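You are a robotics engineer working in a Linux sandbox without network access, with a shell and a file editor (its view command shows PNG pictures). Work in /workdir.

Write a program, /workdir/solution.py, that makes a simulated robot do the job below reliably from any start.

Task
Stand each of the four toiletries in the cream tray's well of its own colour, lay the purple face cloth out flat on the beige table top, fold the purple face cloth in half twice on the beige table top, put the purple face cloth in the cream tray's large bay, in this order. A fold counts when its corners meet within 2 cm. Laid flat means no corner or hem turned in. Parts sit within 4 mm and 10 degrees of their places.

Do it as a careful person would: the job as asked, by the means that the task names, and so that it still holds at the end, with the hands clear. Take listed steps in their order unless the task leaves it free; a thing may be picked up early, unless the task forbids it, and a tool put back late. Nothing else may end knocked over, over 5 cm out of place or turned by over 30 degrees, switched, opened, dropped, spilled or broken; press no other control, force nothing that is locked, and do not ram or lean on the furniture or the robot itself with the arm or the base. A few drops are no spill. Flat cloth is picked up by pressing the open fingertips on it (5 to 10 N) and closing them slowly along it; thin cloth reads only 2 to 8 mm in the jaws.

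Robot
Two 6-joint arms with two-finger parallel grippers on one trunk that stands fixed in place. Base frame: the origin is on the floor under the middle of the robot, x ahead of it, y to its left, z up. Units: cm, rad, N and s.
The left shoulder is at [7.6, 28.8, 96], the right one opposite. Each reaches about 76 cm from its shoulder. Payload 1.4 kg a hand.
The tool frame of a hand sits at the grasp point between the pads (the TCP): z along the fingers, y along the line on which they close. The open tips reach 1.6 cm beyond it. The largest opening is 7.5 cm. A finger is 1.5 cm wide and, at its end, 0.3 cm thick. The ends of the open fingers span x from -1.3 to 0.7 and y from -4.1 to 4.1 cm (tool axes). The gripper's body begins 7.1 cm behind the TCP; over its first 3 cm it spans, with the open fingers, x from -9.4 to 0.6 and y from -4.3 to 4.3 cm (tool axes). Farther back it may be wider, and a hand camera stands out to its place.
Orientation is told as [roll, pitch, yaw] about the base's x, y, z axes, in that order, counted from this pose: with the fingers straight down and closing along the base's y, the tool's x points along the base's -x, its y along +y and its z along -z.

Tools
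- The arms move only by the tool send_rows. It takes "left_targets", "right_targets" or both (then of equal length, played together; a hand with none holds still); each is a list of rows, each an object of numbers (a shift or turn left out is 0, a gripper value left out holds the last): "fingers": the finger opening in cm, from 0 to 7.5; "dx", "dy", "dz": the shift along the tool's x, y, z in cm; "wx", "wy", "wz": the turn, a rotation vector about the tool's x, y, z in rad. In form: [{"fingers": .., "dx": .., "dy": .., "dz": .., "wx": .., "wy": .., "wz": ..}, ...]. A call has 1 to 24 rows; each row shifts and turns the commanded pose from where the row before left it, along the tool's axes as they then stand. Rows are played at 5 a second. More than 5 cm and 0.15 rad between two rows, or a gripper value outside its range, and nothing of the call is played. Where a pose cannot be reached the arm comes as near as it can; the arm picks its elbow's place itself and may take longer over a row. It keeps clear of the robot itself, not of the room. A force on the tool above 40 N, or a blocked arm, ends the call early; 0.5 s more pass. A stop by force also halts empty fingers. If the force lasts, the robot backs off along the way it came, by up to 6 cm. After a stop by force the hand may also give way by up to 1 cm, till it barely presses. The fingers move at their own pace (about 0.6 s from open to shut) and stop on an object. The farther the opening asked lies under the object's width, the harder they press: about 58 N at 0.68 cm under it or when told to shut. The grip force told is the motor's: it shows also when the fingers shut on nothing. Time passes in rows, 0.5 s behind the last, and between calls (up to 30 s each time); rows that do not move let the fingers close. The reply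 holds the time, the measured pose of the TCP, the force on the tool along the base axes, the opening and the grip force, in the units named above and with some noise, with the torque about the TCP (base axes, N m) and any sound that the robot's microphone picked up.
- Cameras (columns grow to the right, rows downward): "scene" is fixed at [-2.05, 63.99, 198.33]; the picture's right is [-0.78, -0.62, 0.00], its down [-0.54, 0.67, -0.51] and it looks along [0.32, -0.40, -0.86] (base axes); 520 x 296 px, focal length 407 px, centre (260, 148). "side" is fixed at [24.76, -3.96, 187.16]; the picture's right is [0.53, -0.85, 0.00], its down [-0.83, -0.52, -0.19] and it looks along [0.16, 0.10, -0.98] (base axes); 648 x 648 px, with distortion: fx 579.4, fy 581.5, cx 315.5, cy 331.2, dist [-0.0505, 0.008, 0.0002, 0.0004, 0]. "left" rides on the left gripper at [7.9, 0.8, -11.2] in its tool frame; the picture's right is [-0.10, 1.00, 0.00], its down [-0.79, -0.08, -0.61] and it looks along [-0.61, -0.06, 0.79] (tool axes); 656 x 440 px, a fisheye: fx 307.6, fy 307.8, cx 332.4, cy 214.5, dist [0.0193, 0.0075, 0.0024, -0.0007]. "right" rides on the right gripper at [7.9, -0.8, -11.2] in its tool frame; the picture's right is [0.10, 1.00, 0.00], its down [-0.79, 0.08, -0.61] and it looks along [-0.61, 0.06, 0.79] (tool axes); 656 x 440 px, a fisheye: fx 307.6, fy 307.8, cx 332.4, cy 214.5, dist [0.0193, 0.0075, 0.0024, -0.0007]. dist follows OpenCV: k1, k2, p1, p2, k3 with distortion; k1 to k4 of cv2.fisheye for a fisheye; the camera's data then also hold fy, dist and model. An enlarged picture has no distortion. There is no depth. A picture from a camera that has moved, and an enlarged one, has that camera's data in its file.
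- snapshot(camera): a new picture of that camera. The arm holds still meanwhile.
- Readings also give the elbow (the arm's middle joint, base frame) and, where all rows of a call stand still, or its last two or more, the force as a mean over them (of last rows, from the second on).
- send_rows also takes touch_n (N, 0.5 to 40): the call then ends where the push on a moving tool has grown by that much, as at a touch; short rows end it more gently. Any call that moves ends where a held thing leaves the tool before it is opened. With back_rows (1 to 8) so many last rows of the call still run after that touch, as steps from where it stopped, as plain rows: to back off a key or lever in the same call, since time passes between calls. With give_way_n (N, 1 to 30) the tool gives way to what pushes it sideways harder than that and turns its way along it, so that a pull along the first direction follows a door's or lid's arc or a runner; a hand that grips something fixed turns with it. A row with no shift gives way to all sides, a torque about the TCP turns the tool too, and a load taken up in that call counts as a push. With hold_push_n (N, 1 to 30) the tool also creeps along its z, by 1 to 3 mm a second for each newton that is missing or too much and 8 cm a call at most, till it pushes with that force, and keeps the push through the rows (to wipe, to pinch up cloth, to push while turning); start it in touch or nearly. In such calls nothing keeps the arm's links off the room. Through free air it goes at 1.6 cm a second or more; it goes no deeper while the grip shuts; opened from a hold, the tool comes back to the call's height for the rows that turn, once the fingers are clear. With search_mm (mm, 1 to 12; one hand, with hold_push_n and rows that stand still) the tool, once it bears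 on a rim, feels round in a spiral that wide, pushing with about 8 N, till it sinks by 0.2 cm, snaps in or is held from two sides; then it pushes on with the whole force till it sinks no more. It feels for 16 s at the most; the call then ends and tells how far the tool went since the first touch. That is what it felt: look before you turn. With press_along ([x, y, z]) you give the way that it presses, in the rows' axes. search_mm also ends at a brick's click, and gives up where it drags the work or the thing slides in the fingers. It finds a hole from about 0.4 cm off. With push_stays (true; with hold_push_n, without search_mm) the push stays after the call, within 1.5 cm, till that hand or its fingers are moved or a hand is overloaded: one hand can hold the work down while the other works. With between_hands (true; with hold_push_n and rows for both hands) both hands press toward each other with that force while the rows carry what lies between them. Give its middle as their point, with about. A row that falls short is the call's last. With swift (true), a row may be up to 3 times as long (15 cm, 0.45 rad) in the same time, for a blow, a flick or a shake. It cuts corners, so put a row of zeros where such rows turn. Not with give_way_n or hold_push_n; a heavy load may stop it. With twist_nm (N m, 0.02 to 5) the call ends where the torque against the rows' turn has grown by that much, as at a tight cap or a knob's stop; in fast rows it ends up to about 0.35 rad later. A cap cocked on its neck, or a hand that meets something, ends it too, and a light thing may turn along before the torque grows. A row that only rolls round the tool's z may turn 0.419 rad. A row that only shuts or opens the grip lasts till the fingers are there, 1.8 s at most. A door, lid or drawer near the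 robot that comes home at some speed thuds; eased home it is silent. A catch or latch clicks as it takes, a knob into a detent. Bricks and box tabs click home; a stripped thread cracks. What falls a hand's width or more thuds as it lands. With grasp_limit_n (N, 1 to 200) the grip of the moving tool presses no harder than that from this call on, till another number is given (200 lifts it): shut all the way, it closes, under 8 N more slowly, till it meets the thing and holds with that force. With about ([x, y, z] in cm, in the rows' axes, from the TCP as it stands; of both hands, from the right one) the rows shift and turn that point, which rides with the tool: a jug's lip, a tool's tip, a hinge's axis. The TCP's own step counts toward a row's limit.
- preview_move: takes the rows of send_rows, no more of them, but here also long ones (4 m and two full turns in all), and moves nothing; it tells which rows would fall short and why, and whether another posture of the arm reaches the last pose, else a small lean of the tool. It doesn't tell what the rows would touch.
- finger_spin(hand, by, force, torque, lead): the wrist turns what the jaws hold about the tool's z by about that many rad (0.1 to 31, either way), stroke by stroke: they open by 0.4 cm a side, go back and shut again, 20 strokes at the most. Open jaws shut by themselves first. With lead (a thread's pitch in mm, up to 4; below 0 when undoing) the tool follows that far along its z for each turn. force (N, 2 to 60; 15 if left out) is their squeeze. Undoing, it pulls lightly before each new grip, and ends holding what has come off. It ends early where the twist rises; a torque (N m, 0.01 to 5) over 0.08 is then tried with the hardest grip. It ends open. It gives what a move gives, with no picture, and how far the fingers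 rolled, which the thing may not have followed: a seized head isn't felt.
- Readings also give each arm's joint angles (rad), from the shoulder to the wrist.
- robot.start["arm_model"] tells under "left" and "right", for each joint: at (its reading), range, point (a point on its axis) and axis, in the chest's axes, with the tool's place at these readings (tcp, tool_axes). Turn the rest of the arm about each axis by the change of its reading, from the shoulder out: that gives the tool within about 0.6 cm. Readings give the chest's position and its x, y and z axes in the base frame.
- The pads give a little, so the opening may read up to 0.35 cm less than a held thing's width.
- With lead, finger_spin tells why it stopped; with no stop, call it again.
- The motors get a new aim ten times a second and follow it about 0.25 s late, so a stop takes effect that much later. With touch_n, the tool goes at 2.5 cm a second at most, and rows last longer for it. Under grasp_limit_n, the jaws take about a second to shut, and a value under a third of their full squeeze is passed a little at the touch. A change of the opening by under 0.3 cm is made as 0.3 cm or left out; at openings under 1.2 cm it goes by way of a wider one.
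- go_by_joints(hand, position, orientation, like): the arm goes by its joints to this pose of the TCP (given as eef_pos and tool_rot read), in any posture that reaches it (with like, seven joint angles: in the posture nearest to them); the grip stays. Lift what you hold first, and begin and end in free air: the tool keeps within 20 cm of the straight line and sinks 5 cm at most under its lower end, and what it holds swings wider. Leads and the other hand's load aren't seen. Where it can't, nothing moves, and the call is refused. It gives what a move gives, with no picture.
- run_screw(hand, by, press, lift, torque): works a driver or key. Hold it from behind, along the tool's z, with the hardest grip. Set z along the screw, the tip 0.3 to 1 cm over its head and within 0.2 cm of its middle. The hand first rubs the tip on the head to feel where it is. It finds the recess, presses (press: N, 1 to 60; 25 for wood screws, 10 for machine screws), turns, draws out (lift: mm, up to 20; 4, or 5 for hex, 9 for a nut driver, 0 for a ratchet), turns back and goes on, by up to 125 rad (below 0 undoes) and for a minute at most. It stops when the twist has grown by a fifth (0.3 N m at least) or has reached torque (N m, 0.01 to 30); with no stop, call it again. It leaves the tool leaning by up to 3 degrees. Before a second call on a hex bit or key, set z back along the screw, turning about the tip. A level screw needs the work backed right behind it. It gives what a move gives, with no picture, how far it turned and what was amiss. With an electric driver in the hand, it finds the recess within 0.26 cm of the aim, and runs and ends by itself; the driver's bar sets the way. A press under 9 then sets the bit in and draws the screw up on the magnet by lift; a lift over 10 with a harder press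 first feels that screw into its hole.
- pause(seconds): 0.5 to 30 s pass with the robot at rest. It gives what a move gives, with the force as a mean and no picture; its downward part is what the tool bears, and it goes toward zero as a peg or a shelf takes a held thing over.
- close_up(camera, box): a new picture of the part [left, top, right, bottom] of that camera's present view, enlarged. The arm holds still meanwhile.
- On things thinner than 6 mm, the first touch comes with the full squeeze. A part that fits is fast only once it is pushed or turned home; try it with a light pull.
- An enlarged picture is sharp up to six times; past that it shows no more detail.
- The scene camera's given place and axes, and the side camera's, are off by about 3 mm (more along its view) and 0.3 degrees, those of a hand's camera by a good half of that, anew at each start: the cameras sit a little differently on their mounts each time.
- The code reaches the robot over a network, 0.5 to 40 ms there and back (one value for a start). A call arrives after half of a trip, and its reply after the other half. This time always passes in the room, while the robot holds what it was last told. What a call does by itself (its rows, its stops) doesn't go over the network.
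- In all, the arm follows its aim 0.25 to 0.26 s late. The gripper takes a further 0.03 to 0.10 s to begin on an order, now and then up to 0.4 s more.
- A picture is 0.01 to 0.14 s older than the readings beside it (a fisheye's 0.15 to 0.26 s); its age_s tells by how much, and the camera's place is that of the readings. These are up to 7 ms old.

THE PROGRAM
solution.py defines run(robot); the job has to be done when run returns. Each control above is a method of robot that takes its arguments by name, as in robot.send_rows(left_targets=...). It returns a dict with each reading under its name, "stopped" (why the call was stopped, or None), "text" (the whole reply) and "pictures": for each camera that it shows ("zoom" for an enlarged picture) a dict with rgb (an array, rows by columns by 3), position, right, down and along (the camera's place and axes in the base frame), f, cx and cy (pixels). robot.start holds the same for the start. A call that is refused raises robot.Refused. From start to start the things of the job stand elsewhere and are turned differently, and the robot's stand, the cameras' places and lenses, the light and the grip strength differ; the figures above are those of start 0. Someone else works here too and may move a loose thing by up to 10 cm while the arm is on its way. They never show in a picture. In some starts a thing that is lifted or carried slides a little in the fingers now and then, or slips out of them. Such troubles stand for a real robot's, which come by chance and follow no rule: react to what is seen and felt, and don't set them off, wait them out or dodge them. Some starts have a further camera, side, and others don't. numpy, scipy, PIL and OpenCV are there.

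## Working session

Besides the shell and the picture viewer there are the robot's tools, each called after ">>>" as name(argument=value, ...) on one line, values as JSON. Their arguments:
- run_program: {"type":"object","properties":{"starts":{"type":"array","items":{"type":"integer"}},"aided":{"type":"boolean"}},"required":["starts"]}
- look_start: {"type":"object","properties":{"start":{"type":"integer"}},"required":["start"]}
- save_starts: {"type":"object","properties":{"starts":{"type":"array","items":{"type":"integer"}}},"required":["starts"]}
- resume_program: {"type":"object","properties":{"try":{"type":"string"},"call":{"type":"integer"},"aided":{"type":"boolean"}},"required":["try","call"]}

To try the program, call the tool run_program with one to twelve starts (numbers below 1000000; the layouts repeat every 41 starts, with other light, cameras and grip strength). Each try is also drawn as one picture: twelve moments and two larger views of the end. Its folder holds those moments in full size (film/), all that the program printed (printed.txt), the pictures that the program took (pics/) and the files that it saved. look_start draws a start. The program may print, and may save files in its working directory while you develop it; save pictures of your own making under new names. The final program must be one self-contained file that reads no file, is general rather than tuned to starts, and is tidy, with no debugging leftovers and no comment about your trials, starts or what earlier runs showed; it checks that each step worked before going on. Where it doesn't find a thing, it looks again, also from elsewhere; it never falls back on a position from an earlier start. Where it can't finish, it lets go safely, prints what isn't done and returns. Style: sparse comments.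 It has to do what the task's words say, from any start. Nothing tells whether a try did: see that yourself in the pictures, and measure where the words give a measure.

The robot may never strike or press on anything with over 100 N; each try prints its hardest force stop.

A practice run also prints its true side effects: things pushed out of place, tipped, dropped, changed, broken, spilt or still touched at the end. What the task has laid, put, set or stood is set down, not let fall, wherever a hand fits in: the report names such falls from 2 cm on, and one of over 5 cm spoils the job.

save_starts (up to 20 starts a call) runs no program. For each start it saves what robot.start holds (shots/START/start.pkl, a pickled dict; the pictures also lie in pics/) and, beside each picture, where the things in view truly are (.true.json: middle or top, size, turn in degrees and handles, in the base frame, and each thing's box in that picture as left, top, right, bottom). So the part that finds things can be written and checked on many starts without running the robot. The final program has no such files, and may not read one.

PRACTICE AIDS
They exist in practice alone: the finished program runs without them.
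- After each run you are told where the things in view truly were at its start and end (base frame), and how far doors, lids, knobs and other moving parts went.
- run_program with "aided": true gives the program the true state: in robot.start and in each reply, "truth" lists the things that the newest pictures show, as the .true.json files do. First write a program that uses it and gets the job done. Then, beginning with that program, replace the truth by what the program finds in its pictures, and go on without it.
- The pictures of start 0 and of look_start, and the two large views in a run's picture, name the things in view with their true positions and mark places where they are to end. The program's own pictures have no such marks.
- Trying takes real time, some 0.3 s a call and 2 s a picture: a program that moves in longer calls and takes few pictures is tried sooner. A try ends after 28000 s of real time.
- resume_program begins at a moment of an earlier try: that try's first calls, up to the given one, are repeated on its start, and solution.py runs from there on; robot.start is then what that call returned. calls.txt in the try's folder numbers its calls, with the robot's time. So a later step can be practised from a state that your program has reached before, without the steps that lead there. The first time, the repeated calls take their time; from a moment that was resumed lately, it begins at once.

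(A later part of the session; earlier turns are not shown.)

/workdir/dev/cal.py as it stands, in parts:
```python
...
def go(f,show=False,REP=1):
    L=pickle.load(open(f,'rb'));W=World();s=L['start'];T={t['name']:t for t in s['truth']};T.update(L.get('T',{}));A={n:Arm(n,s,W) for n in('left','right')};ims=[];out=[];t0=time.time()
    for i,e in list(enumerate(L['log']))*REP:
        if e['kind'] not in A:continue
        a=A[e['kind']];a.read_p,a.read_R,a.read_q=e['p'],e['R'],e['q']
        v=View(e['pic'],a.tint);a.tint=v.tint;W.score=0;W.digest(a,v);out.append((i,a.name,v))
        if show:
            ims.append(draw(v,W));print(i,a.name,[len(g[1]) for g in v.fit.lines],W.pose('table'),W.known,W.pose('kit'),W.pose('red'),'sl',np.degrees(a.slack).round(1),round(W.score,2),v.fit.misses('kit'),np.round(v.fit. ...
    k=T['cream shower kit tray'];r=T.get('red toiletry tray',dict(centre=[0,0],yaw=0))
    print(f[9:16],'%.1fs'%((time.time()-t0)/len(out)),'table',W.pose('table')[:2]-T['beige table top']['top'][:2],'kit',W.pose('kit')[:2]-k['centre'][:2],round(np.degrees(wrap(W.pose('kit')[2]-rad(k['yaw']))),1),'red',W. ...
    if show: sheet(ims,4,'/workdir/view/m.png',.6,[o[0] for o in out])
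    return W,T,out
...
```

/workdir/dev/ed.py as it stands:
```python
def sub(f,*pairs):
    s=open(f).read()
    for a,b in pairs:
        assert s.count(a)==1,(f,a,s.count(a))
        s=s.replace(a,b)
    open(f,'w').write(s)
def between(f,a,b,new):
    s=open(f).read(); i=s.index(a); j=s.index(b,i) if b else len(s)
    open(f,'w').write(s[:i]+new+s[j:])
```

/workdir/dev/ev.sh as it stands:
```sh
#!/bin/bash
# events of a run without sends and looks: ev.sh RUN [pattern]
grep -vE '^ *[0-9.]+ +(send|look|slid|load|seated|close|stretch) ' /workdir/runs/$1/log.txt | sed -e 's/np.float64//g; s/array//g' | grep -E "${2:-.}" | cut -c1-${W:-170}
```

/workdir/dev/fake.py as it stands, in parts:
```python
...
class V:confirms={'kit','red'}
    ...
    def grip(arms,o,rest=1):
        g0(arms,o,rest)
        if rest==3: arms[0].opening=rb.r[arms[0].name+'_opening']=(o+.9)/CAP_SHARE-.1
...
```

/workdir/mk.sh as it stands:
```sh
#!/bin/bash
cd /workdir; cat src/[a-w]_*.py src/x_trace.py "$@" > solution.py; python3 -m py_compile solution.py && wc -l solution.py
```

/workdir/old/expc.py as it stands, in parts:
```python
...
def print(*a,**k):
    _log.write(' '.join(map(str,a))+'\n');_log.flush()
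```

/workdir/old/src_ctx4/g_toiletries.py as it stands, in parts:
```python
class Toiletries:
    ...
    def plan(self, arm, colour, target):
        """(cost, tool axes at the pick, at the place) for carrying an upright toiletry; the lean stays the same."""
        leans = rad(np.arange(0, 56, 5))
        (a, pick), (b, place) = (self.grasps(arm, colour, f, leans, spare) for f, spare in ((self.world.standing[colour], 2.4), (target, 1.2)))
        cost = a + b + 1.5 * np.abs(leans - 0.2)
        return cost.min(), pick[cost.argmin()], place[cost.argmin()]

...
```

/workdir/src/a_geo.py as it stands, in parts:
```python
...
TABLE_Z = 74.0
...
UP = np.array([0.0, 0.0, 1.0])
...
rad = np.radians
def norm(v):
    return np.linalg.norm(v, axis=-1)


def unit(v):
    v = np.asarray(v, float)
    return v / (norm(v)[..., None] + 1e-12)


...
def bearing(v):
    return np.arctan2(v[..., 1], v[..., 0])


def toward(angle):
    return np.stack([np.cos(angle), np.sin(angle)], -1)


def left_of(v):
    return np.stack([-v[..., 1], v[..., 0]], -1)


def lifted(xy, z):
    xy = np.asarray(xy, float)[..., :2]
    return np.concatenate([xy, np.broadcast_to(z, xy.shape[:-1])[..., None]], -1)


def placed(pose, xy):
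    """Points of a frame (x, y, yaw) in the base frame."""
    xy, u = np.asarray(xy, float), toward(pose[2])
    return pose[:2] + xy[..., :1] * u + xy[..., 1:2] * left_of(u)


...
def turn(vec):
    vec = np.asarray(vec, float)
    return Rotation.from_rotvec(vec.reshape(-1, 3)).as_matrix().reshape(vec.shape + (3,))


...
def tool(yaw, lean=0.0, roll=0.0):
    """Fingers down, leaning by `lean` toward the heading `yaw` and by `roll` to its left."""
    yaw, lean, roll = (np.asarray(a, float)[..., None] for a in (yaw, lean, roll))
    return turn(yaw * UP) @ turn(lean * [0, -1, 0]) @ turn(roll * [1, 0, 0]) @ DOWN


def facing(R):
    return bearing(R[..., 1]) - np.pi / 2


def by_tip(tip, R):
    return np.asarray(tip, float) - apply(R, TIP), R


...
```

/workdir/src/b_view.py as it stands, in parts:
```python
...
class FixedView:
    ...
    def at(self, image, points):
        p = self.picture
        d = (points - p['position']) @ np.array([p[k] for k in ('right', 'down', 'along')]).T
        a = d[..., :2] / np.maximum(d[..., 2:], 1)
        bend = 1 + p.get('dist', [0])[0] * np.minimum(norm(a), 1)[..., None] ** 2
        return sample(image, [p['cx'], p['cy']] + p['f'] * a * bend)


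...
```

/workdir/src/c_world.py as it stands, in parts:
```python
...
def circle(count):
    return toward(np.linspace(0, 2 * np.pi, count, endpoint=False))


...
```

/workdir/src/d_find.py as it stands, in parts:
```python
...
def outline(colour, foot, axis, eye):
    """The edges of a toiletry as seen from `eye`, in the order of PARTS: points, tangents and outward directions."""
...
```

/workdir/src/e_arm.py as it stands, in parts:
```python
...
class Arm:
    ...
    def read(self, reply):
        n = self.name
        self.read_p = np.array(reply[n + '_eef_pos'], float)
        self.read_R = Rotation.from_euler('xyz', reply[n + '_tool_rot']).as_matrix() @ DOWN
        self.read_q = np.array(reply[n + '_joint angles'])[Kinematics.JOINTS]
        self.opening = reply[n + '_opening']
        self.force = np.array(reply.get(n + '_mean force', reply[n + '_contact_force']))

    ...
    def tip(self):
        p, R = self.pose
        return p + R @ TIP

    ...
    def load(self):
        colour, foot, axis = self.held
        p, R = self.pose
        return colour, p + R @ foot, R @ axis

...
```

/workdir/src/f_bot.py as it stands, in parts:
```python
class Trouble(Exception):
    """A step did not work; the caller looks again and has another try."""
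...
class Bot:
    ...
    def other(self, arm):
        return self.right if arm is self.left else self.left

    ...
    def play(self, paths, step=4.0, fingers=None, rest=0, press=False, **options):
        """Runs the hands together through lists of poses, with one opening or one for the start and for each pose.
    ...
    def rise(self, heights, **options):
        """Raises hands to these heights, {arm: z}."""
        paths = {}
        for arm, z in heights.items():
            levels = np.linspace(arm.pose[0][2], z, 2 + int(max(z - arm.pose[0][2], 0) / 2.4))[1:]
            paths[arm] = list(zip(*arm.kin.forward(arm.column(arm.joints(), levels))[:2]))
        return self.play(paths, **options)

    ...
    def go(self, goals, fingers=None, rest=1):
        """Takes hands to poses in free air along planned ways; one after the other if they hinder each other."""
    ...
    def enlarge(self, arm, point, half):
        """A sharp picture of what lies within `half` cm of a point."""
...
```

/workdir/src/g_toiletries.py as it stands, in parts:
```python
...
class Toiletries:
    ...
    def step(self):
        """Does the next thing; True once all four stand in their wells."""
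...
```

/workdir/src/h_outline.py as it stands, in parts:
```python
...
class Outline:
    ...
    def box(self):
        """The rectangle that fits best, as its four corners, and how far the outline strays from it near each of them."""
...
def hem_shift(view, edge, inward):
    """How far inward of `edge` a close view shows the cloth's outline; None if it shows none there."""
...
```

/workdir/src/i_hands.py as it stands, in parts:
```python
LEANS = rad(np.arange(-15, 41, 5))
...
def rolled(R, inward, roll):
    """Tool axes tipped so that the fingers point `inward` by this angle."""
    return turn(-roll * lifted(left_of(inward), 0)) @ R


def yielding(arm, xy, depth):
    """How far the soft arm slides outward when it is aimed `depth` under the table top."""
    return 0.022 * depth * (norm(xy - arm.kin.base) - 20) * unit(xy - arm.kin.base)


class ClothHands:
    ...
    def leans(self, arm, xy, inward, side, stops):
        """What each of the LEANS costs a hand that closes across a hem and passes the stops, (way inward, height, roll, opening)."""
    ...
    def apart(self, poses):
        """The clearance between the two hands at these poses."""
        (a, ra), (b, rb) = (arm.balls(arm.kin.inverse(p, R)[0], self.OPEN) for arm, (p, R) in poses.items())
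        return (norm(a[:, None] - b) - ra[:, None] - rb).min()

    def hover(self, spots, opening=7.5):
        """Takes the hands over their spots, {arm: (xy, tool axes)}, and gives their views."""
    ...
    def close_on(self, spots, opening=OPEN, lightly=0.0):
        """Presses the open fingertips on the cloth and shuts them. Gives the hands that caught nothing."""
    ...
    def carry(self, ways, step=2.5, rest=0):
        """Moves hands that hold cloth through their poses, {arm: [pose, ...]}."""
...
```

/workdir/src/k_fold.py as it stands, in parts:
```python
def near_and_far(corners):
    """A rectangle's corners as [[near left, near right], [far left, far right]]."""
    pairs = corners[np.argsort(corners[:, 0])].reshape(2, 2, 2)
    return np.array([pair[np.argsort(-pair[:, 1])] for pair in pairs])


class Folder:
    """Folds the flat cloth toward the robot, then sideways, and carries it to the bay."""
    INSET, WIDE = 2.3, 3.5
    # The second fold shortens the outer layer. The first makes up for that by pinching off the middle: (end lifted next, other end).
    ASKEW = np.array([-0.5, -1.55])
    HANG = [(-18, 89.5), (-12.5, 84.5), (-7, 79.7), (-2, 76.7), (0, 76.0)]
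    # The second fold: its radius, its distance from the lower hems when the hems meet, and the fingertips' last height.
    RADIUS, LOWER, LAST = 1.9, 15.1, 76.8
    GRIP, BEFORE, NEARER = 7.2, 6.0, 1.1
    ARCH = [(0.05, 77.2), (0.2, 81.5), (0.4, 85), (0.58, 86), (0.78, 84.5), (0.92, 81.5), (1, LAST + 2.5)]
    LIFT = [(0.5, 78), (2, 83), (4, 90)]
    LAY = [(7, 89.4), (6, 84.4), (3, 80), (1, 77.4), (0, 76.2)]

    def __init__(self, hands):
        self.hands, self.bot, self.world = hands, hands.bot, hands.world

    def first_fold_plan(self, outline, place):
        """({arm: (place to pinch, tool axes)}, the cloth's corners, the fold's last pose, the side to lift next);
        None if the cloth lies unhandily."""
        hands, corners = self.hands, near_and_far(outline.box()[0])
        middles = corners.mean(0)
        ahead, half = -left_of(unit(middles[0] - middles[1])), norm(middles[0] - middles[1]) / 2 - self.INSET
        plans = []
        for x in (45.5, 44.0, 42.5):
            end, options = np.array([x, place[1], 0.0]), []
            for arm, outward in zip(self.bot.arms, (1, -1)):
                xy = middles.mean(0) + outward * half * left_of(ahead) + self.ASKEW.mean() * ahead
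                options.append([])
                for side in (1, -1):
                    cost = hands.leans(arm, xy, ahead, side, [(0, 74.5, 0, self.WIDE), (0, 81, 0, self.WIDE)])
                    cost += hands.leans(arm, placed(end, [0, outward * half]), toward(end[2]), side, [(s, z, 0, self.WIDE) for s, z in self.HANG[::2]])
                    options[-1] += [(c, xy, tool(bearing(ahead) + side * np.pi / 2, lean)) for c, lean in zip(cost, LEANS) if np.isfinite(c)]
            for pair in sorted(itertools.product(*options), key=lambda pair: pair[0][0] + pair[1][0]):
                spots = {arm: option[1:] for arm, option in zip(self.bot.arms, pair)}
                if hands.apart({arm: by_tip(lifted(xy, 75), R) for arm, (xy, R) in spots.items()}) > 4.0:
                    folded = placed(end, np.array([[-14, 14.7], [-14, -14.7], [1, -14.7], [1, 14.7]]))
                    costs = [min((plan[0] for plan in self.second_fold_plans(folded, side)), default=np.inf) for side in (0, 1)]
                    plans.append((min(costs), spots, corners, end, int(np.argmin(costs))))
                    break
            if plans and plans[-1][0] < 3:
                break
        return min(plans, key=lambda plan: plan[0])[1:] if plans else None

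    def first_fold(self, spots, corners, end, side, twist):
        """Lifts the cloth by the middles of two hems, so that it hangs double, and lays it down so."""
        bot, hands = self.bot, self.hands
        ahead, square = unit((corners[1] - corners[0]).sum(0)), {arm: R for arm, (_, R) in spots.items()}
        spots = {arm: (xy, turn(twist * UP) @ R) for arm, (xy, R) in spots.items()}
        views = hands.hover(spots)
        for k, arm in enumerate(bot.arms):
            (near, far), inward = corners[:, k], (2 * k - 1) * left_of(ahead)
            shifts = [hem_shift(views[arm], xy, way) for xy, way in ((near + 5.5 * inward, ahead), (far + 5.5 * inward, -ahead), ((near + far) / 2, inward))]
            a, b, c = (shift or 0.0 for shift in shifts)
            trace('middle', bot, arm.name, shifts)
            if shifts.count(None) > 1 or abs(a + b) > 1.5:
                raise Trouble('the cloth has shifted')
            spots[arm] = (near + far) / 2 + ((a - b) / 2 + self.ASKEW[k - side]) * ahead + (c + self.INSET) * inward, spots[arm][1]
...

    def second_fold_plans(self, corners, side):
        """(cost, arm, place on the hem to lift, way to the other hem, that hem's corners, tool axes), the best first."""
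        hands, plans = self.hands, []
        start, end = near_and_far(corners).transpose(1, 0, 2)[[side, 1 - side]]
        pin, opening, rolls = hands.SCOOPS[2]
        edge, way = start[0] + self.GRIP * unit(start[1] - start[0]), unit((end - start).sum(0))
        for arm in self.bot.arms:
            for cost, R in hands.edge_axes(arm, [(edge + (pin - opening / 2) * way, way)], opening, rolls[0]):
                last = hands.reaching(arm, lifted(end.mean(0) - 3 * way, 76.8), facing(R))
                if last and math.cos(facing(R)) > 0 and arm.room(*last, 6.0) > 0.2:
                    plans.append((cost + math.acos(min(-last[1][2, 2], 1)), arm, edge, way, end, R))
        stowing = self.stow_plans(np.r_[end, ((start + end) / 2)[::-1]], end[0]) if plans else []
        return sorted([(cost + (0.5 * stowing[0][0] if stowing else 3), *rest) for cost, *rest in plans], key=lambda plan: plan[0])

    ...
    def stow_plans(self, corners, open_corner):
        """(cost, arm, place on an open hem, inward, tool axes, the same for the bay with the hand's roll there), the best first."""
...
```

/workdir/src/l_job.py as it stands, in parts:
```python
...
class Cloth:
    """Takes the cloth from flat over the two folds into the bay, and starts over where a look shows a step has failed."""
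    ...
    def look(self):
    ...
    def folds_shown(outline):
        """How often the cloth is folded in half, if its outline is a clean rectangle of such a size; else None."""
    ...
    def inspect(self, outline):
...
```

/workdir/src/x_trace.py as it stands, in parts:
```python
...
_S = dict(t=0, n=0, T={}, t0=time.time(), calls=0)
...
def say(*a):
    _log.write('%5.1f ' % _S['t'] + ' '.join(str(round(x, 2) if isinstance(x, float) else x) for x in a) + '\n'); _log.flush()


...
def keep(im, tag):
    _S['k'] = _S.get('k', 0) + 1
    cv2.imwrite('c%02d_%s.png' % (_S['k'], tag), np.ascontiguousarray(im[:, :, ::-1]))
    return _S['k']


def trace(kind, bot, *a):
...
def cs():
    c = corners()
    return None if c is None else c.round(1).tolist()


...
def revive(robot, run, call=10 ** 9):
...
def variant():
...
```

```bash
cd /workdir
python - <<'E'
exec(open('dev/ed.py').read())
between('src/k_fold.py','    def first_fold_plan(','    def second_fold_plans(','''    def first_fold_plan(self, outline, place):
        """({arm: (place to pinch, tool axes)}, the cloth's corners, the fold's last pose, the side to lift next);
        None if the cloth lies unhandily."""
        hands, corners = self.hands, near_and_far(outline.box()[0])
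        middles = corners.mean(0)
        ahead, half = -left_of(unit(middles[0] - middles[1])), norm(middles[0] - middles[1]) / 2 - self.INSET
        plans = []
        for x, side in itertools.product((45.5, 44.0, 42.5), (0, 1)):
            if side == 0 and any(plan[0] < 3 for plan in plans):
                break
            end, closing, options = np.array([x, place[1], 0.0]), bearing(ahead) + self.TWIST[side], []
            for arm, outward in zip(self.bot.arms, (1, -1)):
                xy = middles.mean(0) + outward * half * left_of(ahead) + self.OFFSET * ahead
                options.append([])
                for face in (1, -1):
                    cost = hands.leans(arm, xy, toward(closing), face, [(0, 74.5, 0, self.WIDE), (0, 81, 0, self.WIDE)])
                    cost += hands.leans(arm, placed(end, [0, outward * half]), toward(end[2]), face, [(s, z, 0, self.WIDE) for s, z in self.HANG[::2]])
                    options[-1] += [(c, xy, tool(closing + face * np.pi / 2, lean)) for c, lean in zip(cost, LEANS) if np.isfinite(c)]
            for pair in sorted(itertools.product(*options), key=lambda pair: pair[0][0] + pair[1][0]):
                spots = {arm: option[1:] for arm, option in zip(self.bot.arms, pair)}
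                if hands.apart({arm: by_tip(lifted(xy, 75), R) for arm, (xy, R) in spots.items()}) > 4.0:
                    folded = placed(end, np.array([[-14, 14.7], [-14, -14.7], [1, -14.7], [1, 14.7]]))
                    cost = min((plan[0] for plan in self.second_fold_plans(folded, side)), default=9)
                    plans.append((cost + 0.2 * (pair[0][0] + pair[1][0]), spots, corners, end, side))
                    break
        return min(plans, key=lambda plan: plan[0])[1:] if plans else None

    def first_fold(self, spots, corners, end, side):
        """Lifts the cloth by the middles of two hems, so that it hangs double, and lays it down so."""
        bot, hands = self.bot, self.hands
        ahead, views = unit((corners[1] - corners[0]).sum(0)), hands.hover(spots)
        for k, arm in enumerate(bot.arms):
            (near, far), inward = corners[:, k], (2 * k - 1) * left_of(ahead)
            shifts = [hem_shift(views[arm], xy, way) for xy, way in ((near + 5.5 * inward, ahead), (far + 5.5 * inward, -ahead), ((near + far) / 2, inward))]
            a, b, c = (shift or 0.0 for shift in shifts)
            trace('middle', bot, arm.name, shifts)
            if shifts.count(None) > 1 or abs(a + b) > 1.5:
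                raise Trouble('the cloth has shifted')
            spots[arm] = (near + far) / 2 + ((a - b) / 2 + self.OFFSET) * ahead + (c + self.INSET) * inward, spots[arm][1]
        trace('mid', bot, spots, ahead)
        if hands.close_on(spots, self.WIDE):
            raise Trouble('the fingers catch no cloth')
        trace('mid', bot, spots, ahead)
        start = np.r_[(bot.left.tip + bot.right.tip)[:2] / 2, bearing(bot.left.tip - bot.right.tip) - np.pi / 2]
        half = norm(bot.left.tip - bot.right.tip) / 2 + 0.2

        def through(stops):
            return {arm: [by_tip(lifted(placed(pose, [s, outward * half]), z), turn((pose[2] - start[2] - self.TWIST[side]) * UP) @ spots[arm][1])
                          for pose, s, z in stops] for arm, outward in zip(bot.arms, (1, -1))}

        hands.carry(through([(start, 0, 78), (start, 0, self.HANG[0][1]), (end, *self.HANG[0])]), rest=3)
        hands.carry(through([(end, *stop) for stop in self.HANG[1:]]), 2.0, rest=1)
        bot.grip(bot.arms, 5.0)
        bot.rise({arm: arm.pose[0][2] + 7 for arm in bot.arms}, step=2.5)

''')
sub('src/k_fold.py',
("""    INSET, WIDE = 2.3, 3.5
    # The second fold shortens the outer layer. The first makes up for that by pinching off the middle: (end lifted next, other end).
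    ASKEW = np.array([-0.5, -1.55])
    HANG = [(-18, 89.5), (-12.5, 84.5), (-7, 79.7), (-2, 76.7), (0, 76.0)]
""","""    INSET, OFFSET, WIDE = 2.3, -0.6, 3.75
    # The second fold shortens the outer layer. The first makes up for half of that by pinching askew, which shifts its layers sideways.
    TWIST = rad([-20, 20])
    HANG = [(-19, 91.5), (-12.5, 84.7), (-7, 79.7), (-2, 76.7), (0, 76.0)]
"""))
E
cat > src/y_lab.py <<'E'


def run(robot):
    bot = revive(robot, '044_start76', 56); k = variant()
    cloth = Cloth(bot, corners()[:, :2].mean(0)); hands, folder = cloth.hands, cloth.folder
    try:
        cloth.step(); cloth.step()
        o = cloth.look(); trace('stage', bot, cloth.folds, cloth.folds_shown(o), cloth.side); cloth.inspect(o)
    except Exception as e:
        trace('trouble', None, e)
    print(_S['t'], _S['calls'], round(time.time() - _S['t0']))
E
rm -rf view/lock*; ./mk.sh src/y_lab.py
```

```text
2665 solution.py
```

>>> resume_program(try="044_start76", call=56, aided=true)

```text
start 76: the program ran to its end; ended at 173 s after 42 calls; force stops 0; side effects: none; picture: runs/061_start76/film.png
truly, at the start (base frame, cm): cream shower kit tray middle [39.2, 40.5, 75.7], turned -92.0 degrees; shower gel bottle middle [36.5, -30.9, 79.8], turned -109.0 degrees; shampoo bottle middle [39.0, -23.3, 79.3], turned -109.0 degrees; hand cream jar middle [31.4, -20.8, 76.9], turned -109.0 degrees; deodorant stick middle [28.9, -28.3, 78.1], turned -109.0 degrees; purple face cloth middle [58.8, -30.9, 75.8], its own corners [[58.9, -29.1, 74.3], [70.1, -24.6, 74.3], [53.0, -39.1, 74.3], [43.4, -26.6, 74.4]], 40% lying open; beige table top top [59.5, 18.0, 74.0], turned -90.0 degrees; cream tray's large bay top [39.4, 44.8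, 74.4], turned -92.0 degrees; red toiletry tray middle [34.0, -25.8, 74.6], turned -109.0 degrees; glass cleaner spray middle [42.8, -59.0, 99.0], turned -6.0 degrees; glass cleaner trigger middle [39.4, -58.6, 108.2], turned to -0.0 degrees (shut 0.0, open 20.0); sanitiser trigger middle [52.4, -57.8, 108.2], turned to -0.0 degrees (shut 0.0, open 20.0); sanitiser spray middle [55.8, -58.1, 99.0], turned -5.0 degrees
truly, at the end (base frame, cm): cream shower kit tray middle [39.2, 40.5, 75.7], turned -92.0 degrees; shower gel bottle middle [36.5, -30.9, 79.8], turned -109.0 degrees; shampoo bottle middle [39.0, -23.3, 79.3], turned -109.0 degrees; hand cream jar middle [31.4, -20.8, 76.9], turned -109.0 degrees; deodorant stick middle [28.9, -28.3, 78.1], turned -109.0 degrees; purple face cloth middle [39.0, -2.1, 75.2], its own corners [[30.8, -7.9, 76.1], [33.8, -8.6, 74.3], [32.0, -9.4, 74.5], [30.9, -8.6, 74.4]], 27% lying open; beige table top top [59.5, 18.0, 74.0], turned -90.0 degrees; cream tray's large bay top [39.4, 44.8, 74.4], turned -92.0 degrees; red toiletry tray middle [34.0, -25.8, 74.6], turned -109.0 degrees; glass cleaner trigger middle [39.4, -58.6, 108.2], turned to -0.0 degrees (shut 0.0, open 20.0); glass cleaner spray middle [42.8, -59.0, 99.0], turned -6.0 degrees; descaler spray middle [43.4, -68.5, 99.0], turned 13.0 degrees; sanitiser trigger middle [52.4, -57.8, 108.2], turned to -0.0 degrees (shut 0.0, open 20.0); sanitiser spray middle [55.8, -58.1, 99.0], turned -5.0 degrees; toilet gel bottle middle [44.7, -78.9, 97.4], turned 15.0 degrees
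truly, parts that move: glass cleaner trigger turns from 0 (shut) to 20 (open) degrees: -0 at the start, -0 to -0 on the way, -0 at the end; sanitiser trigger turns from 0 (shut) to 20 (open) degrees: -0 at the start, -0 to -0 on the way, -0 at the end; descaler trigger turns from 0 (shut) to 20 (open) degrees: -0 at the start, -0 to -0 on the way, -0 at the end; degreaser trigger turns from 0 (shut) to 20 (open) degrees: -0 at the start, -0 to -0 on the way, -0 at the end
172.3 42 221
```

```bash
cd /workdir; W=200 dev/ev.sh 061_start76 'MID|FOLD|TROUBLE|LOWER|SCOOP|shape|STAGE|peek'; ls runs/061_start76; tail -3 runs/061_start76/calls.txt | cut -c1-200
```

```text
 98.5 shape 3 [29.29 29.5  29.87 30.02] [0.16 0.29 0.33 0.09] 1.03
 98.5 STAGE 3 0 0 0 [29.2, 29.2, 29.4, 29.6, 41.4, 41.6] [[58.8, 19.5, 75.0], [58.2, -10.1, 74.3], [29.0, -9.5, 74.5], [29.4, 19.7, 75.2]]
104.7  MID [('l', 'aim', -0.36, 'tip', -0.14, -1.6, 7.45), ('r', 'aim', -0.32, 'tip', 0.06, 2.2, 7.51)] sides [29.4  29.21] z [75.2 74.5 75.  74.3] view 4
114.5  MID [('l', 'aim', -0.36, 'tip', -0.09, -2.0, 0.4), ('r', 'aim', -0.32, 'tip', -0.36, 2.3, 0.67)] sides [26.2 26.4] z [75.2 74.6 74.9 74.3] view 4
129.1 shape 16 [14.73 15.94 30.16 30.83] [0.55 0.74 0.46 0.57] 0.54
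129.1 STAGE 16 1 1 0 [1.1, 1.9, 28.7, 29.5, 29.8, 30.6] [[33.4, 20.4, 74.3], [33.8, -9.4, 74.3], [32.1, -10.2, 74.6], [33.4, 19.3, 75.5]]
129.1 FOLD 1 [[-0.0, -1.1, 75.5, 74.3], [-1.7, -0.8, 74.6, 74.3]] hems 29.5 29.8 idx [3 2 0 1]
135.8  peek 3 [33.27 20.49] [-3.5  5.  19.1]
139.5  peek 4 [ 31.83 -10.3 ] [-4.7 -3.4 19. ]
153.2  SCOOP [('l', 0.72, 2.8, -2, 0, [-1.0, 3.0, 10.0])] [[34.8, 20.6, 74.9], [33.7, -8.3, 74.3], [32.0, -9.1, 74.6], [34.1, 19.5, 76.2]]
157.4  LOWER 30 [('l', 16.07, 6.4, 0.68)] view 10 [[32.2, -2.5, 81.6], [33.8, -8.5, 74.3], [32.0, -9.3, 74.6], [31.2, -5.1, 80.1]]
159.2  LOWER 32 [('l', 15.07, 5.0, 0.68)] view 11 [[32.1, -3.9, 81.6], [33.8, -8.6, 74.3], [32.0, -9.4, 74.6], [31.2, -6.5, 80.2]]
165.9 shape 38 [14.28 15.19 15.46 16.85] [1.03 0.68 1.32 0.33] 0.28
165.9 STAGE 38 2 2 0 [0.7, 1.4, 1.9, 2.0, 2.9, 3.1] [[30.8, -7.9, 76.1], [33.8, -8.6, 74.3], [32.0, -9.4, 74.5], [30.9, -8.6, 74.4]]
165.9 FOLD 2 L1 [33.8, -8.6, 74.3] L2..4 [[-1.8, 0.8, 74.5], [-2.9, 0.0, 74.4], [-3.0, -0.7, 76.1]] spread 3.1
172.3  peek 6 [31.06 -9.2 ] [-4.5 -2.9 19. ]
c01_o.png
c02_o.png
c05_o.png
calls.txt
film
film.png
log.txt
o01.pkl
o02.pkl
o05.pkl
pics
printed.txt
solution.py
v001.pkl
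v002.pkl
v003.pkl
v004.pkl
v005.pkl
v006.pkl
v007.pkl
v008.pkl
v009.pkl
v010.pkl
v011.pkl
v012.pkl
v013.pkl
v014.pkl
z03.pkl
z04.pkl
z06.pkl
96 172.3 s send_rows
97 172.4 s snapshot
98 172.5 s close_up
```

```bash
cd /workdir && export OMP_NUM_THREADS=1 && cat dev/lib.py; cat src/b_view.py | sed -n 1,146p; cat > dev/zs.py <<'E'
"""zs.py COLS files..: peeks with the true corners marked"""
import sys,pickle,cv2,numpy as np
ims=[]
for f in sys.argv[2:]:
    d=pickle.load(open(f,'rb')); p=d['pic']; im=cv2.imdecode(p['rgb'],1)
    im=np.clip(im*(150/np.percentile(im.max(2),50))**0.7,0,255).astype(np.uint8)
    if d['C'] is not None:
        for i,c in enumerate(d['C']):
            q=c-p['position']; z=q@p['along']; u,v=p['cx']+p['f']*(q@p['right'])/z,p['cy']+p['f']*(q@p['down'])/z
            if z>0 and abs(u)<2000 and abs(v)<2000: cv2.circle(im,(int(u),int(v)),3,(0,255,255),1); cv2.putText(im,'%.1f'%(c[2]-74),(int(u)+5,int(v)),0,.4,(0,255,255),1)
    im=cv2.resize(im,(440,440),interpolation=cv2.INTER_AREA); cv2.putText(im,f[5:-4],(3,12),0,.4,(0,0,255),1); ims.append(im)
n=int(sys.argv[1]); ims+=[ims[0]*0]*(-len(ims)%n)
cv2.imwrite('/workdir/view/m.png',np.vstack([np.hstack(ims[i:i+n]) for i in range(0,len(ims),n)]))
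E
python dev/zs.py 3 runs/061_start76/z0[346].pkl $(ls runs/056_start142/z*.pkl | head -3) $(ls runs/056_start123/z*.pkl | head -3)
```

```text
import sys,glob,pickle,time
sys.path[:0]=['/workdir/dev']
from sheet import sheet
for _f in sorted(glob.glob('/workdir/src/[a-w]_*.py')): exec(compile(open(_f).read(),_f,'exec'))
np.set_printoptions(suppress=True,linewidth=220,precision=2)


def load_view(f):
    d=pickle.load(open(f,'rb'));p=dict(d['pic']);p['rgb']=cv2.imdecode(p['rgb'],1)[:,:,::-1].copy()
    p['position']=d['origin'];p['right'],p['down'],p['along']=d['axes'].T
    v=View(p,d['tint']);W=World([60,25]);W.x=d['x'];W.known=d['known'];W.filled=d['filled'];W.loose=d.get('loose') or {c:(f,UP) for c,f in d.get('standing',{}).items() if c not in d['filled']};W.leaflet=d.get('leaflet')
    return v,W,d
def show(imgs,cols=3,scale=1.0,name='m'):
    imgs=[cv2.resize(np.clip(i,0,255).astype(np.uint8),None,fx=scale,fy=scale,interpolation=cv2.INTER_AREA) for i in imgs]
    h=max(i.shape[0] for i in imgs);w=max(i.shape[1] for i in imgs);rows=-(-len(imgs)//cols);o=np.zeros((rows*h,cols*w,3),np.uint8)
    for k,i in enumerate(imgs):o[k//cols*h:k//cols*h+i.shape[0],k%cols*w:k%cols*w+i.shape[1]]=i if i.ndim==3 else i[...,None]
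    cv2.imwrite('/workdir/view/%s.png'%name,o[:,:,::-1])
def draw(o,C=None,size=300,half=24,marks=()):
    g=np.stack(np.meshgrid(np.linspace(half,-half,size),np.linspace(half,-half,size)),-1)[...,::-1]+o.centre
    im=np.zeros((size,size,3))
    for v in o.views[::-1]:
        s=v.at(v.raw,lifted(g,74.3));ok=np.isfinite(s[...,0])&((v.at(v.hidden,lifted(g,74.3))<.5)|(im.sum(2)==0));im[ok]=s[ok]
    im=im.astype(np.uint8).copy();px=lambda p:tuple(((half-(np.array(p)[:2]-o.centre))[::-1]*size/2/half).astype(int).tolist())
    for p,s in zip(o.ring[::3],o.seen[::3]):im[min(max(px(p)[1],0),size-1),min(max(px(p)[0],0),size-1)]=(0,255,0) if s else (255,0,0)
    for c in o.corners:cv2.circle(im,px(c.at),3,(0,255,255),1);cv2.putText(im,'%.0f'%(10*c.squareness),px(c.at-3*c.inward),0,.4,(0,0,0),1)
    if C is not None:
        for i,p in enumerate(C):cv2.circle(im,px(p),2,(255,255,0),-1);cv2.putText(im,str(i),px(np.array(p[:2])+[.5,-.7]),0,.35,(255,255,0),1)
    for p in marks:cv2.drawMarker(im,px(p),(255,0,0),1,8,1)
    return im


def raw_view(f):
    """view with its read pose, arm with its readings, and the saved record"""
    import re,os
    v,W,d=load_view(f);run=os.path.dirname(f);n=int(f[-7:-4])
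    line=[l for l in open(run+'/log.txt') if ' look %d '%n in l][0];sl=np.radians(np.array(re.search(r'sl \[(.*?)\]',line).group(1).split(),float))
    start=pickle.load(open('/workdir/shots/%d/start.pkl'%(int(run.split('start')[1])%41),'rb'));arm=Arm(d['arm'],start,W);k=W.SLOT[d['arm']];x=W.x
    arm.slack=sl;p,R=d['pose'];arm.read_p,arm.read_R=p,R
    for _ in range(3):
        arm.read_q=arm.kin.inverse(arm.read_p,arm.read_R)[0];s,r=arm.error(arm.read_q,x[k:k+6],sl);arm.read_p,arm.read_R=p-s,r.T@R
    v.read_origin=arm.read_p+arm.read_R@(R.T@(v.origin-p)-x[k+9:k+12]);v.read_axes=arm.read_R@turn(x[k+6:k+9]).T@R.T@v.axes
    arm.held=d['held'];return v,arm,W,d


def blur(image, sigma):
    return cv2.GaussianBlur(image.astype(np.float32), (0, 0), sigma)


def sample(image, uv):
    """Values at pixel places; NaN outside the picture."""
    uv = np.asarray(uv)
    flat = (np.atleast_2d(uv.reshape(-1, 2) if uv.ndim < 3 else uv.reshape(-1, uv.shape[-2], 2)) - 0.5).astype(np.float32)
    flat = flat if flat.ndim == 3 else flat[None]
    values = cv2.remap(image.astype(np.float32, copy=False), flat[..., 0], flat[..., 1], cv2.INTER_LINEAR,
                       borderMode=cv2.BORDER_CONSTANT, borderValue=[float('nan')] * 4)
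    return values.reshape(uv.shape[:-1] + image.shape[2:])


def grown(mask, pixels):
    disc = cv2.getStructuringElement(cv2.MORPH_ELLIPSE, (2 * abs(pixels) + 1,) * 2)
    return (cv2.dilate if pixels > 0 else cv2.erode)(mask.astype(np.uint8), disc) > 0


def blobs(mask, least):
    labels, count = ndimage.label(mask)
    sizes = np.bincount(labels.ravel(), minlength=count + 1)
    return [labels == k for k in np.argsort(-sizes) if k and sizes[k] >= least]


class FixedView:
    """A picture of a camera that stands in the room."""

    def __init__(self, picture):
        self.raw, self.picture = picture['rgb'], picture
        self.hidden = np.zeros(self.raw.shape[:2], bool)

    def at(self, image, points):
        p = self.picture
        d = (points - p['position']) @ np.array([p[k] for k in ('right', 'down', 'along')]).T
        a = d[..., :2] / np.maximum(d[..., 2:], 1)
        bend = 1 + p.get('dist', [0])[0] * np.minimum(norm(a), 1)[..., None] ** 2
        return sample(image, [p['cx'], p['cy']] + p['f'] * a * bend)


class View:
    """A picture of a hand's fisheye, with its colours balanced on the table top."""
    HUES = {'red': (345, 12, 0.42), 'orange': (12, 42, 0.42), 'green': (115, 175, 0.3), 'blue': (205, 236, 0.48),
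            'purple': (243, 285, 0.25), 'pink': (300, 345, 0.22)}

    def __init__(self, picture, tint=None):
        self.raw = picture['rgb']
        self.focal = np.array([picture['f'], picture['fy']])
        self.centre = np.array([picture['cx'], picture['cy']])
        self.dist = picture['dist']
        self.origin = self.read_origin = np.array(picture['position'], float)
        self.axes = self.read_axes = np.array([picture[k] for k in ('right', 'down', 'along')], float).T
        self.balance(tint)
        outline = np.array([[90, 440], [100, 290], [235, 135], [430, 135], [565, 290], [575, 440]], np.int32)
        self.by_fingers = cv2.fillPoly(np.zeros(self.grey.shape, np.uint8), [outline], 1) > 0
        self.gripper = grown(self.by_fingers & (self.value < 85) & (self.saturation < 0.45), 3)
        self.hidden = self.gripper.copy()

    def balance(self, tint):
        smooth = blur(self.raw, 0.7)
        grid = np.stack(np.meshgrid(np.arange(27.0, 60), np.arange(-15.0, 70)), -1)
        v = sample(smooth, self.project(lifted(grid, TABLE_Z))).reshape(-1, 3)
        v = v[v[:, 1] > 80]
        v = v[(v[:, 1] > 1.04 * v[:, 2]) & (v[:, 1] > 0.75 * v[:, 0]) & (v[:, 1] < 1.1 * v[:, 0])]
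        level = np.median(v[:, 1]) if len(v) > 50 else 180.0
        if tint is None:
            v = v[v.max(1) < 235]
            tint = np.median(v / v[:, 1:2], 0)
        self.tint = tint
        self.rgb = (smooth * (160 / (level * tint))).astype(np.float32)
        self.grey = self.rgb.mean(2)
        soft = blur(self.rgb, 0.9)
        self.hue, self.saturation, self.value = cv2.split(cv2.cvtColor(soft, cv2.COLOR_RGB2HSV))
        self.coolness = (soft[..., 2] - soft[..., :2].mean(2)) / (self.value + 1)
        self.plain = (self.saturation < 0.25) & (self.value > 75)
        self.table = self.plain & (self.coolness > -0.16) & (self.coolness < np.where(smooth.max(2) > 228, 0.12, 0.055))

    def covered(self, points):
        hull = cv2.convexHull(self.project(points).astype(np.int32))
        return cv2.fillConvexPoly(np.zeros(self.grey.shape, np.uint8), hull, 1) > 0

    def behind(self, centres, radii):
        """The pixels that these balls cover."""
        mask, offset = np.zeros(self.grey.shape, np.uint8), centres - self.origin
        for uv, size, facing in zip(self.project(centres), radii / norm(offset), unit(offset) @ self.axes[:, 2]):
            if facing > 0.2:
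                cv2.circle(mask, tuple(uv.astype(int).tolist()), int(1.15 * size * self.focal[0]) + 4, 1, -1)
        return mask > 0

    def colour(self, name):
        low, high, least = self.HUES[name]
        return ((self.hue - low) % 360 < (high - low) % 360) & (self.saturation > least) & (self.value > 35)

    def project(self, points):
        d = (np.asarray(points, float) - self.origin) @ self.axes
        r = norm(d[..., :2]) + 1e-9
        t = np.arctan2(r, d[..., 2])
        return self.centre + self.focal * d[..., :2] * (t * self.bend(np.minimum(t, 1.5)) / r)[..., None]

    def bend(self, t):
        return 1 + t * t * np.polyval(self.dist[::-1], t * t)

    def local_rays(self, uv):
        a = (np.asarray(uv, float) - self.centre) / self.focal
        r = norm(a) + 1e-9
        t = r
        for _ in range(6):
            t = r / self.bend(t)
        return np.concatenate([a * (np.sin(t) / r)[..., None], np.cos(t)[..., None]], -1)

    def rays(self, uv):
        return self.local_rays(uv) @ self.axes.T

    def on_plane(self, uv, z):
        d = self.rays(uv)
        return self.origin[:2] + d[..., :2] * ((z - self.origin[2]) / np.minimum(d[..., 2], -0.02))[..., None]

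    def at(self, image, points):
        return sample(image, self.project(points))

    def zoom(self, points):
        """How many pixels count as one at these points: more where they are very near."""
        return np.clip(18 / norm(points - self.origin), 1, 3)

    def edges(self, image, points, outward, reach, least, ridge=0.0):
        """Looks within `reach` pixels of each point, along `outward`, for the steepest fall of the image,
        or for a bright line `ridge` cm wide. Gives the pixels and which of them were found."""
        uv, zoom = self.project(points), self.zoom(points)
        along = (self.project(points + 0.01 * outward) - uv) / 0.01
        way, steps = unit(along) * zoom[:, None], np.arange(-reach - 9, reach + 9.1, 0.5)
        profile = sample(image, uv[:, None] + way[:, None] * steps[:, None])
        seen = np.isfinite(profile).all(1)
        profile = np.nan_to_num(profile)
        if ridge:
            index = np.arange(len(steps))
            side = np.clip(np.round(2 * ridge * norm(along) / zoom), 4, 16).astype(int)[:, None]
            a, b = (profile - np.take_along_axis(profile, np.clip(index + s * side, 0, index[-1]), 1) for s in (1, -1))
            response = ndimage.gaussian_filter1d(np.minimum(a, b) / 2 + (a + b) / 4, 1.5, axis=1)
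        else:
            response = -ndimage.gaussian_filter1d(profile, 1.5, axis=1, order=1) * 2
        best = np.where(np.abs(steps) <= reach, response, -1e9).argmax(1)
        a, b, c = (response[np.arange(len(best)), best + k] for k in (-1, 0, 1))
        shift = steps[best] + 0.25 * np.clip((a - c) / np.minimum(a - 2 * b + c, -1e-9), -1, 1)
        return uv + way * shift[:, None], seen & (b > least) & (b >= np.maximum(a, c))
```

View /workdir/view/m.png

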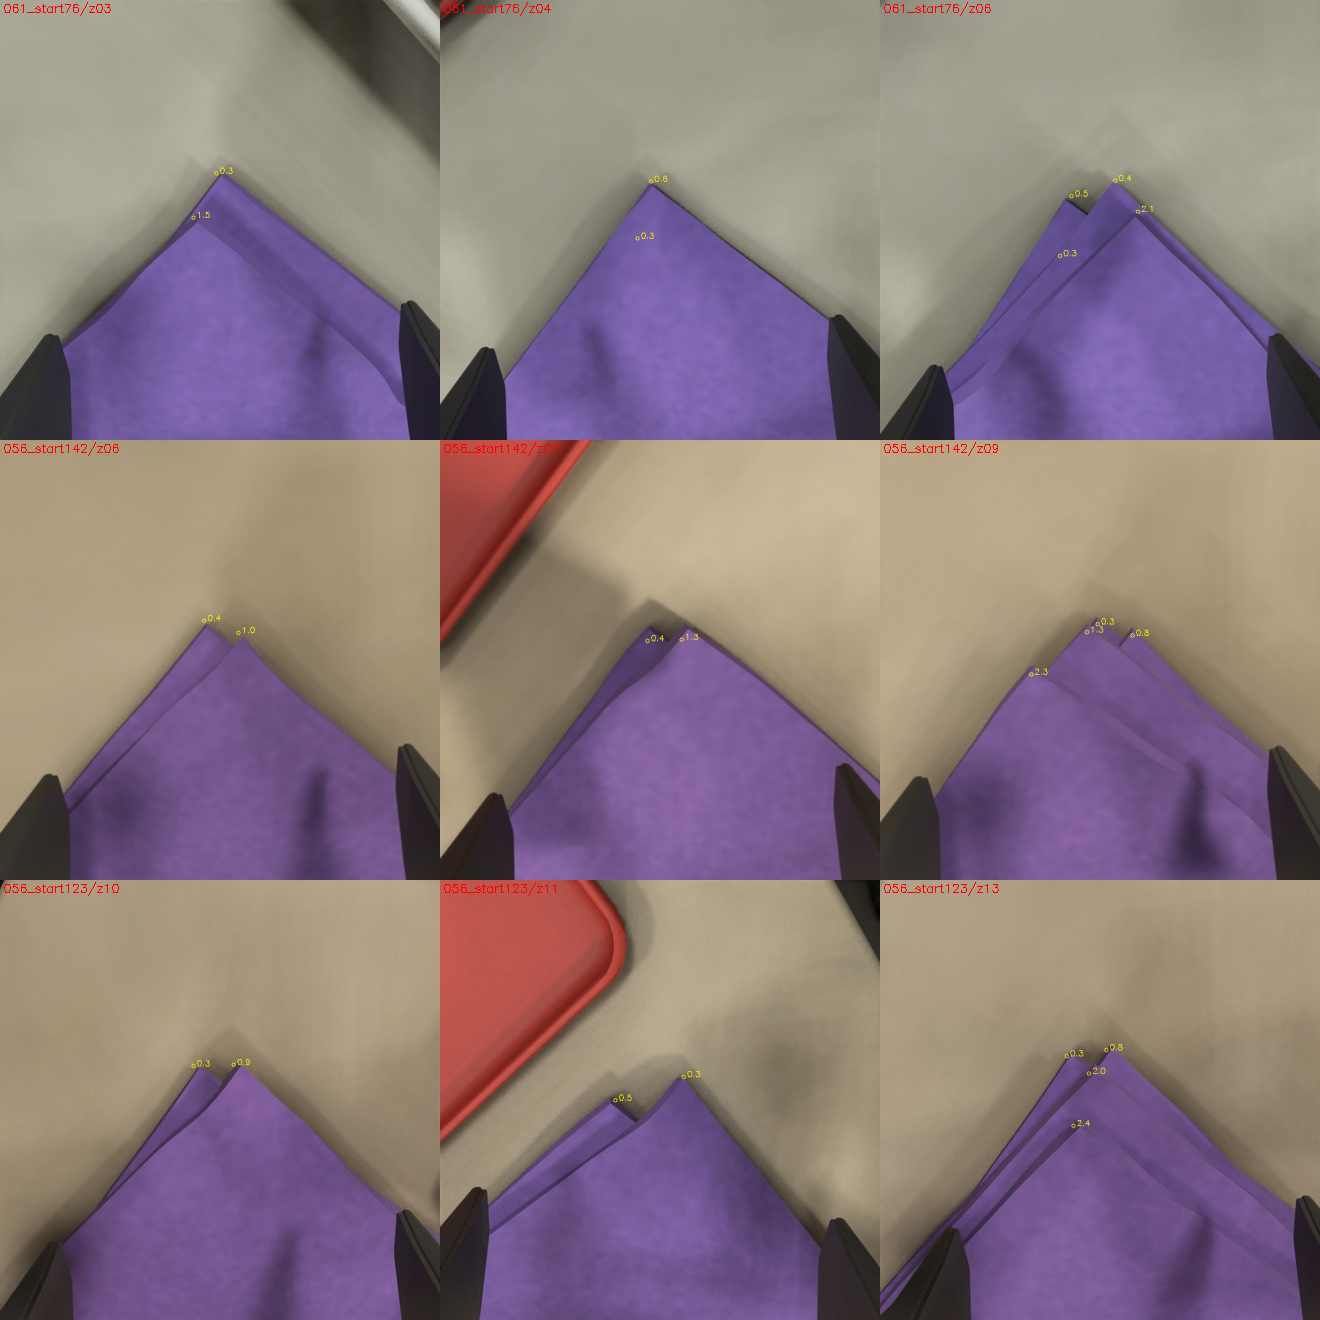

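```bash
cd /workdir && cat > src/y_lab.py <<'E'


def lab_scoop(hands, arm, edge, inward, R, pin, opening, rolls, depth, other):
    bot = hands.bot
    view = hands.hover({arm: (edge + (pin - opening / 2) * inward, rolled(R, inward, rolls[0]))})[arm]
    shift = hem_shift(view, edge, inward)
    eye = edge + 1.5 * inward
    along = left_of(inward) * np.sign(left_of(inward)[1]) * np.sign(other.kin.base[1])
    try:
        pose = by_tip(lifted(eye + 17 * along, 80.5), tool(bearing(-along), 0.62))
        bot.go({other: pose}, fingers=7.5, rest=1); seeing = True
    except Trouble as e:
        say('no cam', e); seeing = False

    def pose(width, z):
        roll = math.asin(min(opening * math.sin(rolls[0]) / max(width, 1), math.sin(rolls[1])))
        xy = edge + (shift + pin - width / 2) * inward
        return by_tip(lifted(xy - yielding(arm, xy, max(TABLE_Z - z, 0)), z + max(width, 1) / 2 * math.sin(roll)), rolled(R, inward, roll))

    def note(tag):
        say(' STEP', tag, 'tip', round(float((arm.tip[:2] - edge) @ inward - shift), 2), round(arm.tip[2], 2), 'open', arm.opening, arm.force.round().tolist(), (bot.stopped or '')[:90], cs())
        if seeing:
            time.sleep(0.25)
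            v = bot.enlarge(other, lifted(eye, 76), 6.0)
            keep(np.clip(cv2.resize(v.raw, (400, 400), interpolation=cv2.INTER_AREA) * 1.4, 0, 255).astype(np.uint8), 's')

    bot.play({arm: [pose(opening, 78.2)]}, step=2.5, fingers=opening, rest=1)
    bot.play({arm: [pose(opening, z) for z in (75.4, 74.4, TABLE_Z - depth)]}, step=1.5, rest=1, press=True); note('down')
    for w in np.linspace(opening, 0, 7)[1:]:
        bot.play({arm: [pose(w, TABLE_Z - depth)]}, fingers=w, rest=1, press=True); note(w)


def run(robot):
    bot = revive(robot, '061_start76', 42); k = variant()
    cloth = Cloth(bot, corners()[:, :2].mean(0) + [7, 7]); hands, folder = cloth.hands, cloth.folder
    try:
        o = cloth.look()
        plans = folder.stow_plans(o.box()[0], corners()[:, :2].mean(0))
        for p in plans[:4]: say('PLAN', round(p[0], 2), p[1].name, p[2], p[3], round(math.degrees(facing(p[4]))), round(math.degrees(math.acos(min(1, -p[4][2, 2])))))
        _, arm, edge, inward, R, end, body, bay_R = plans[0]
        lab_scoop(hands, arm, edge, inward, R, 4.4, 6.0, rad([20, 30]), 1.0, bot.other(arm))
    except Exception as e:
        trace('trouble', None, e)
    print(_S['t'], _S['calls'], round(time.time() - _S['t0']))
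E
rm -rf view/lock*; ./mk.sh src/y_lab.py
```

```text
2698 solution.py
```

>>> resume_program(try="061_start76", call=98, aided=true)

```text
start 76: the program ran to its end; ended at 202 s after 29 calls; force stops 0; side effects: kit cloth is still touched; picture: runs/062_start76/film.png
truly, at the start (base frame, cm): cream shower kit tray middle [39.2, 40.5, 75.7], turned -92.0 degrees; shower gel bottle middle [36.5, -30.9, 79.8], turned -109.0 degrees; shampoo bottle middle [39.0, -23.3, 79.3], turned -109.0 degrees; hand cream jar middle [31.4, -20.8, 76.9], turned -109.0 degrees; deodorant stick middle [28.9, -28.3, 78.1], turned -109.0 degrees; purple face cloth middle [58.8, -30.9, 75.8], its own corners [[58.9, -29.1, 74.3], [70.1, -24.6, 74.3], [53.0, -39.1, 74.3], [43.4, -26.6, 74.4]], 40% lying open; beige table top top [59.5, 18.0, 74.0], turned -90.0 degrees; cream tray's large bay top [39.4, 44.8, 74.4], turned -92.0 degrees; red toiletry tray middle [34.0, -25.8, 74.6], turned -109.0 degrees; glass cleaner spray middle [42.8, -59.0, 99.0], turned -6.0 degrees; glass cleaner trigger middle [39.4, -58.6, 108.2], turned to -0.0 degrees (shut 0.0, open 20.0); sanitiser trigger middle [52.4, -57.8, 108.2], turned to -0.0 degrees (shut 0.0, open 20.0); sanitiser spray middle [55.8, -58.1, 99.0], turned -5.0 degrees
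truly, at the end (base frame, cm): cream shower kit tray middle [39.2, 40.5, 75.7], turned -92.0 degrees; shower gel bottle middle [36.5, -30.9, 79.8], turned -109.0 degrees; shampoo bottle middle [39.0, -23.3, 79.3], turned -109.0 degrees; hand cream jar middle [31.4, -20.8, 76.9], turned -109.0 degrees; deodorant stick middle [28.9, -28.3, 78.1], turned -109.0 degrees; purple face cloth middle [39.0, -2.1, 75.2], its own corners [[31.2, -7.5, 77.3], [33.7, -8.6, 74.3], [32.0, -9.4, 74.5], [30.8, -8.5, 74.5]], 27% lying open; beige table top top [59.5, 18.0, 74.0], turned -90.0 degrees; cream tray's large bay top [39.4, 44.8, 74.4], turned -92.0 degrees; red toiletry tray middle [34.0, -25.8, 74.6], turned -109.0 degrees; glass cleaner spray middle [42.8, -59.0, 99.0], turned -6.0 degrees
truly, parts that move: glass cleaner trigger turns from 0 (shut) to 20 (open) degrees: -0 at the start, -0 to -0 on the way, -0 at the end; sanitiser trigger turns from 0 (shut) to 20 (open) degrees: -0 at the start, -0 to -0 on the way, -0 at the end; descaler trigger turns from 0 (shut) to 20 (open) degrees: -0 at the start, -0 to -0 on the way, -0 at the end; degreaser trigger turns from 0 (shut) to 20 (open) degrees: -0 at the start, -0 to -0 on the way, -0 at the end
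201.8 29 192
```

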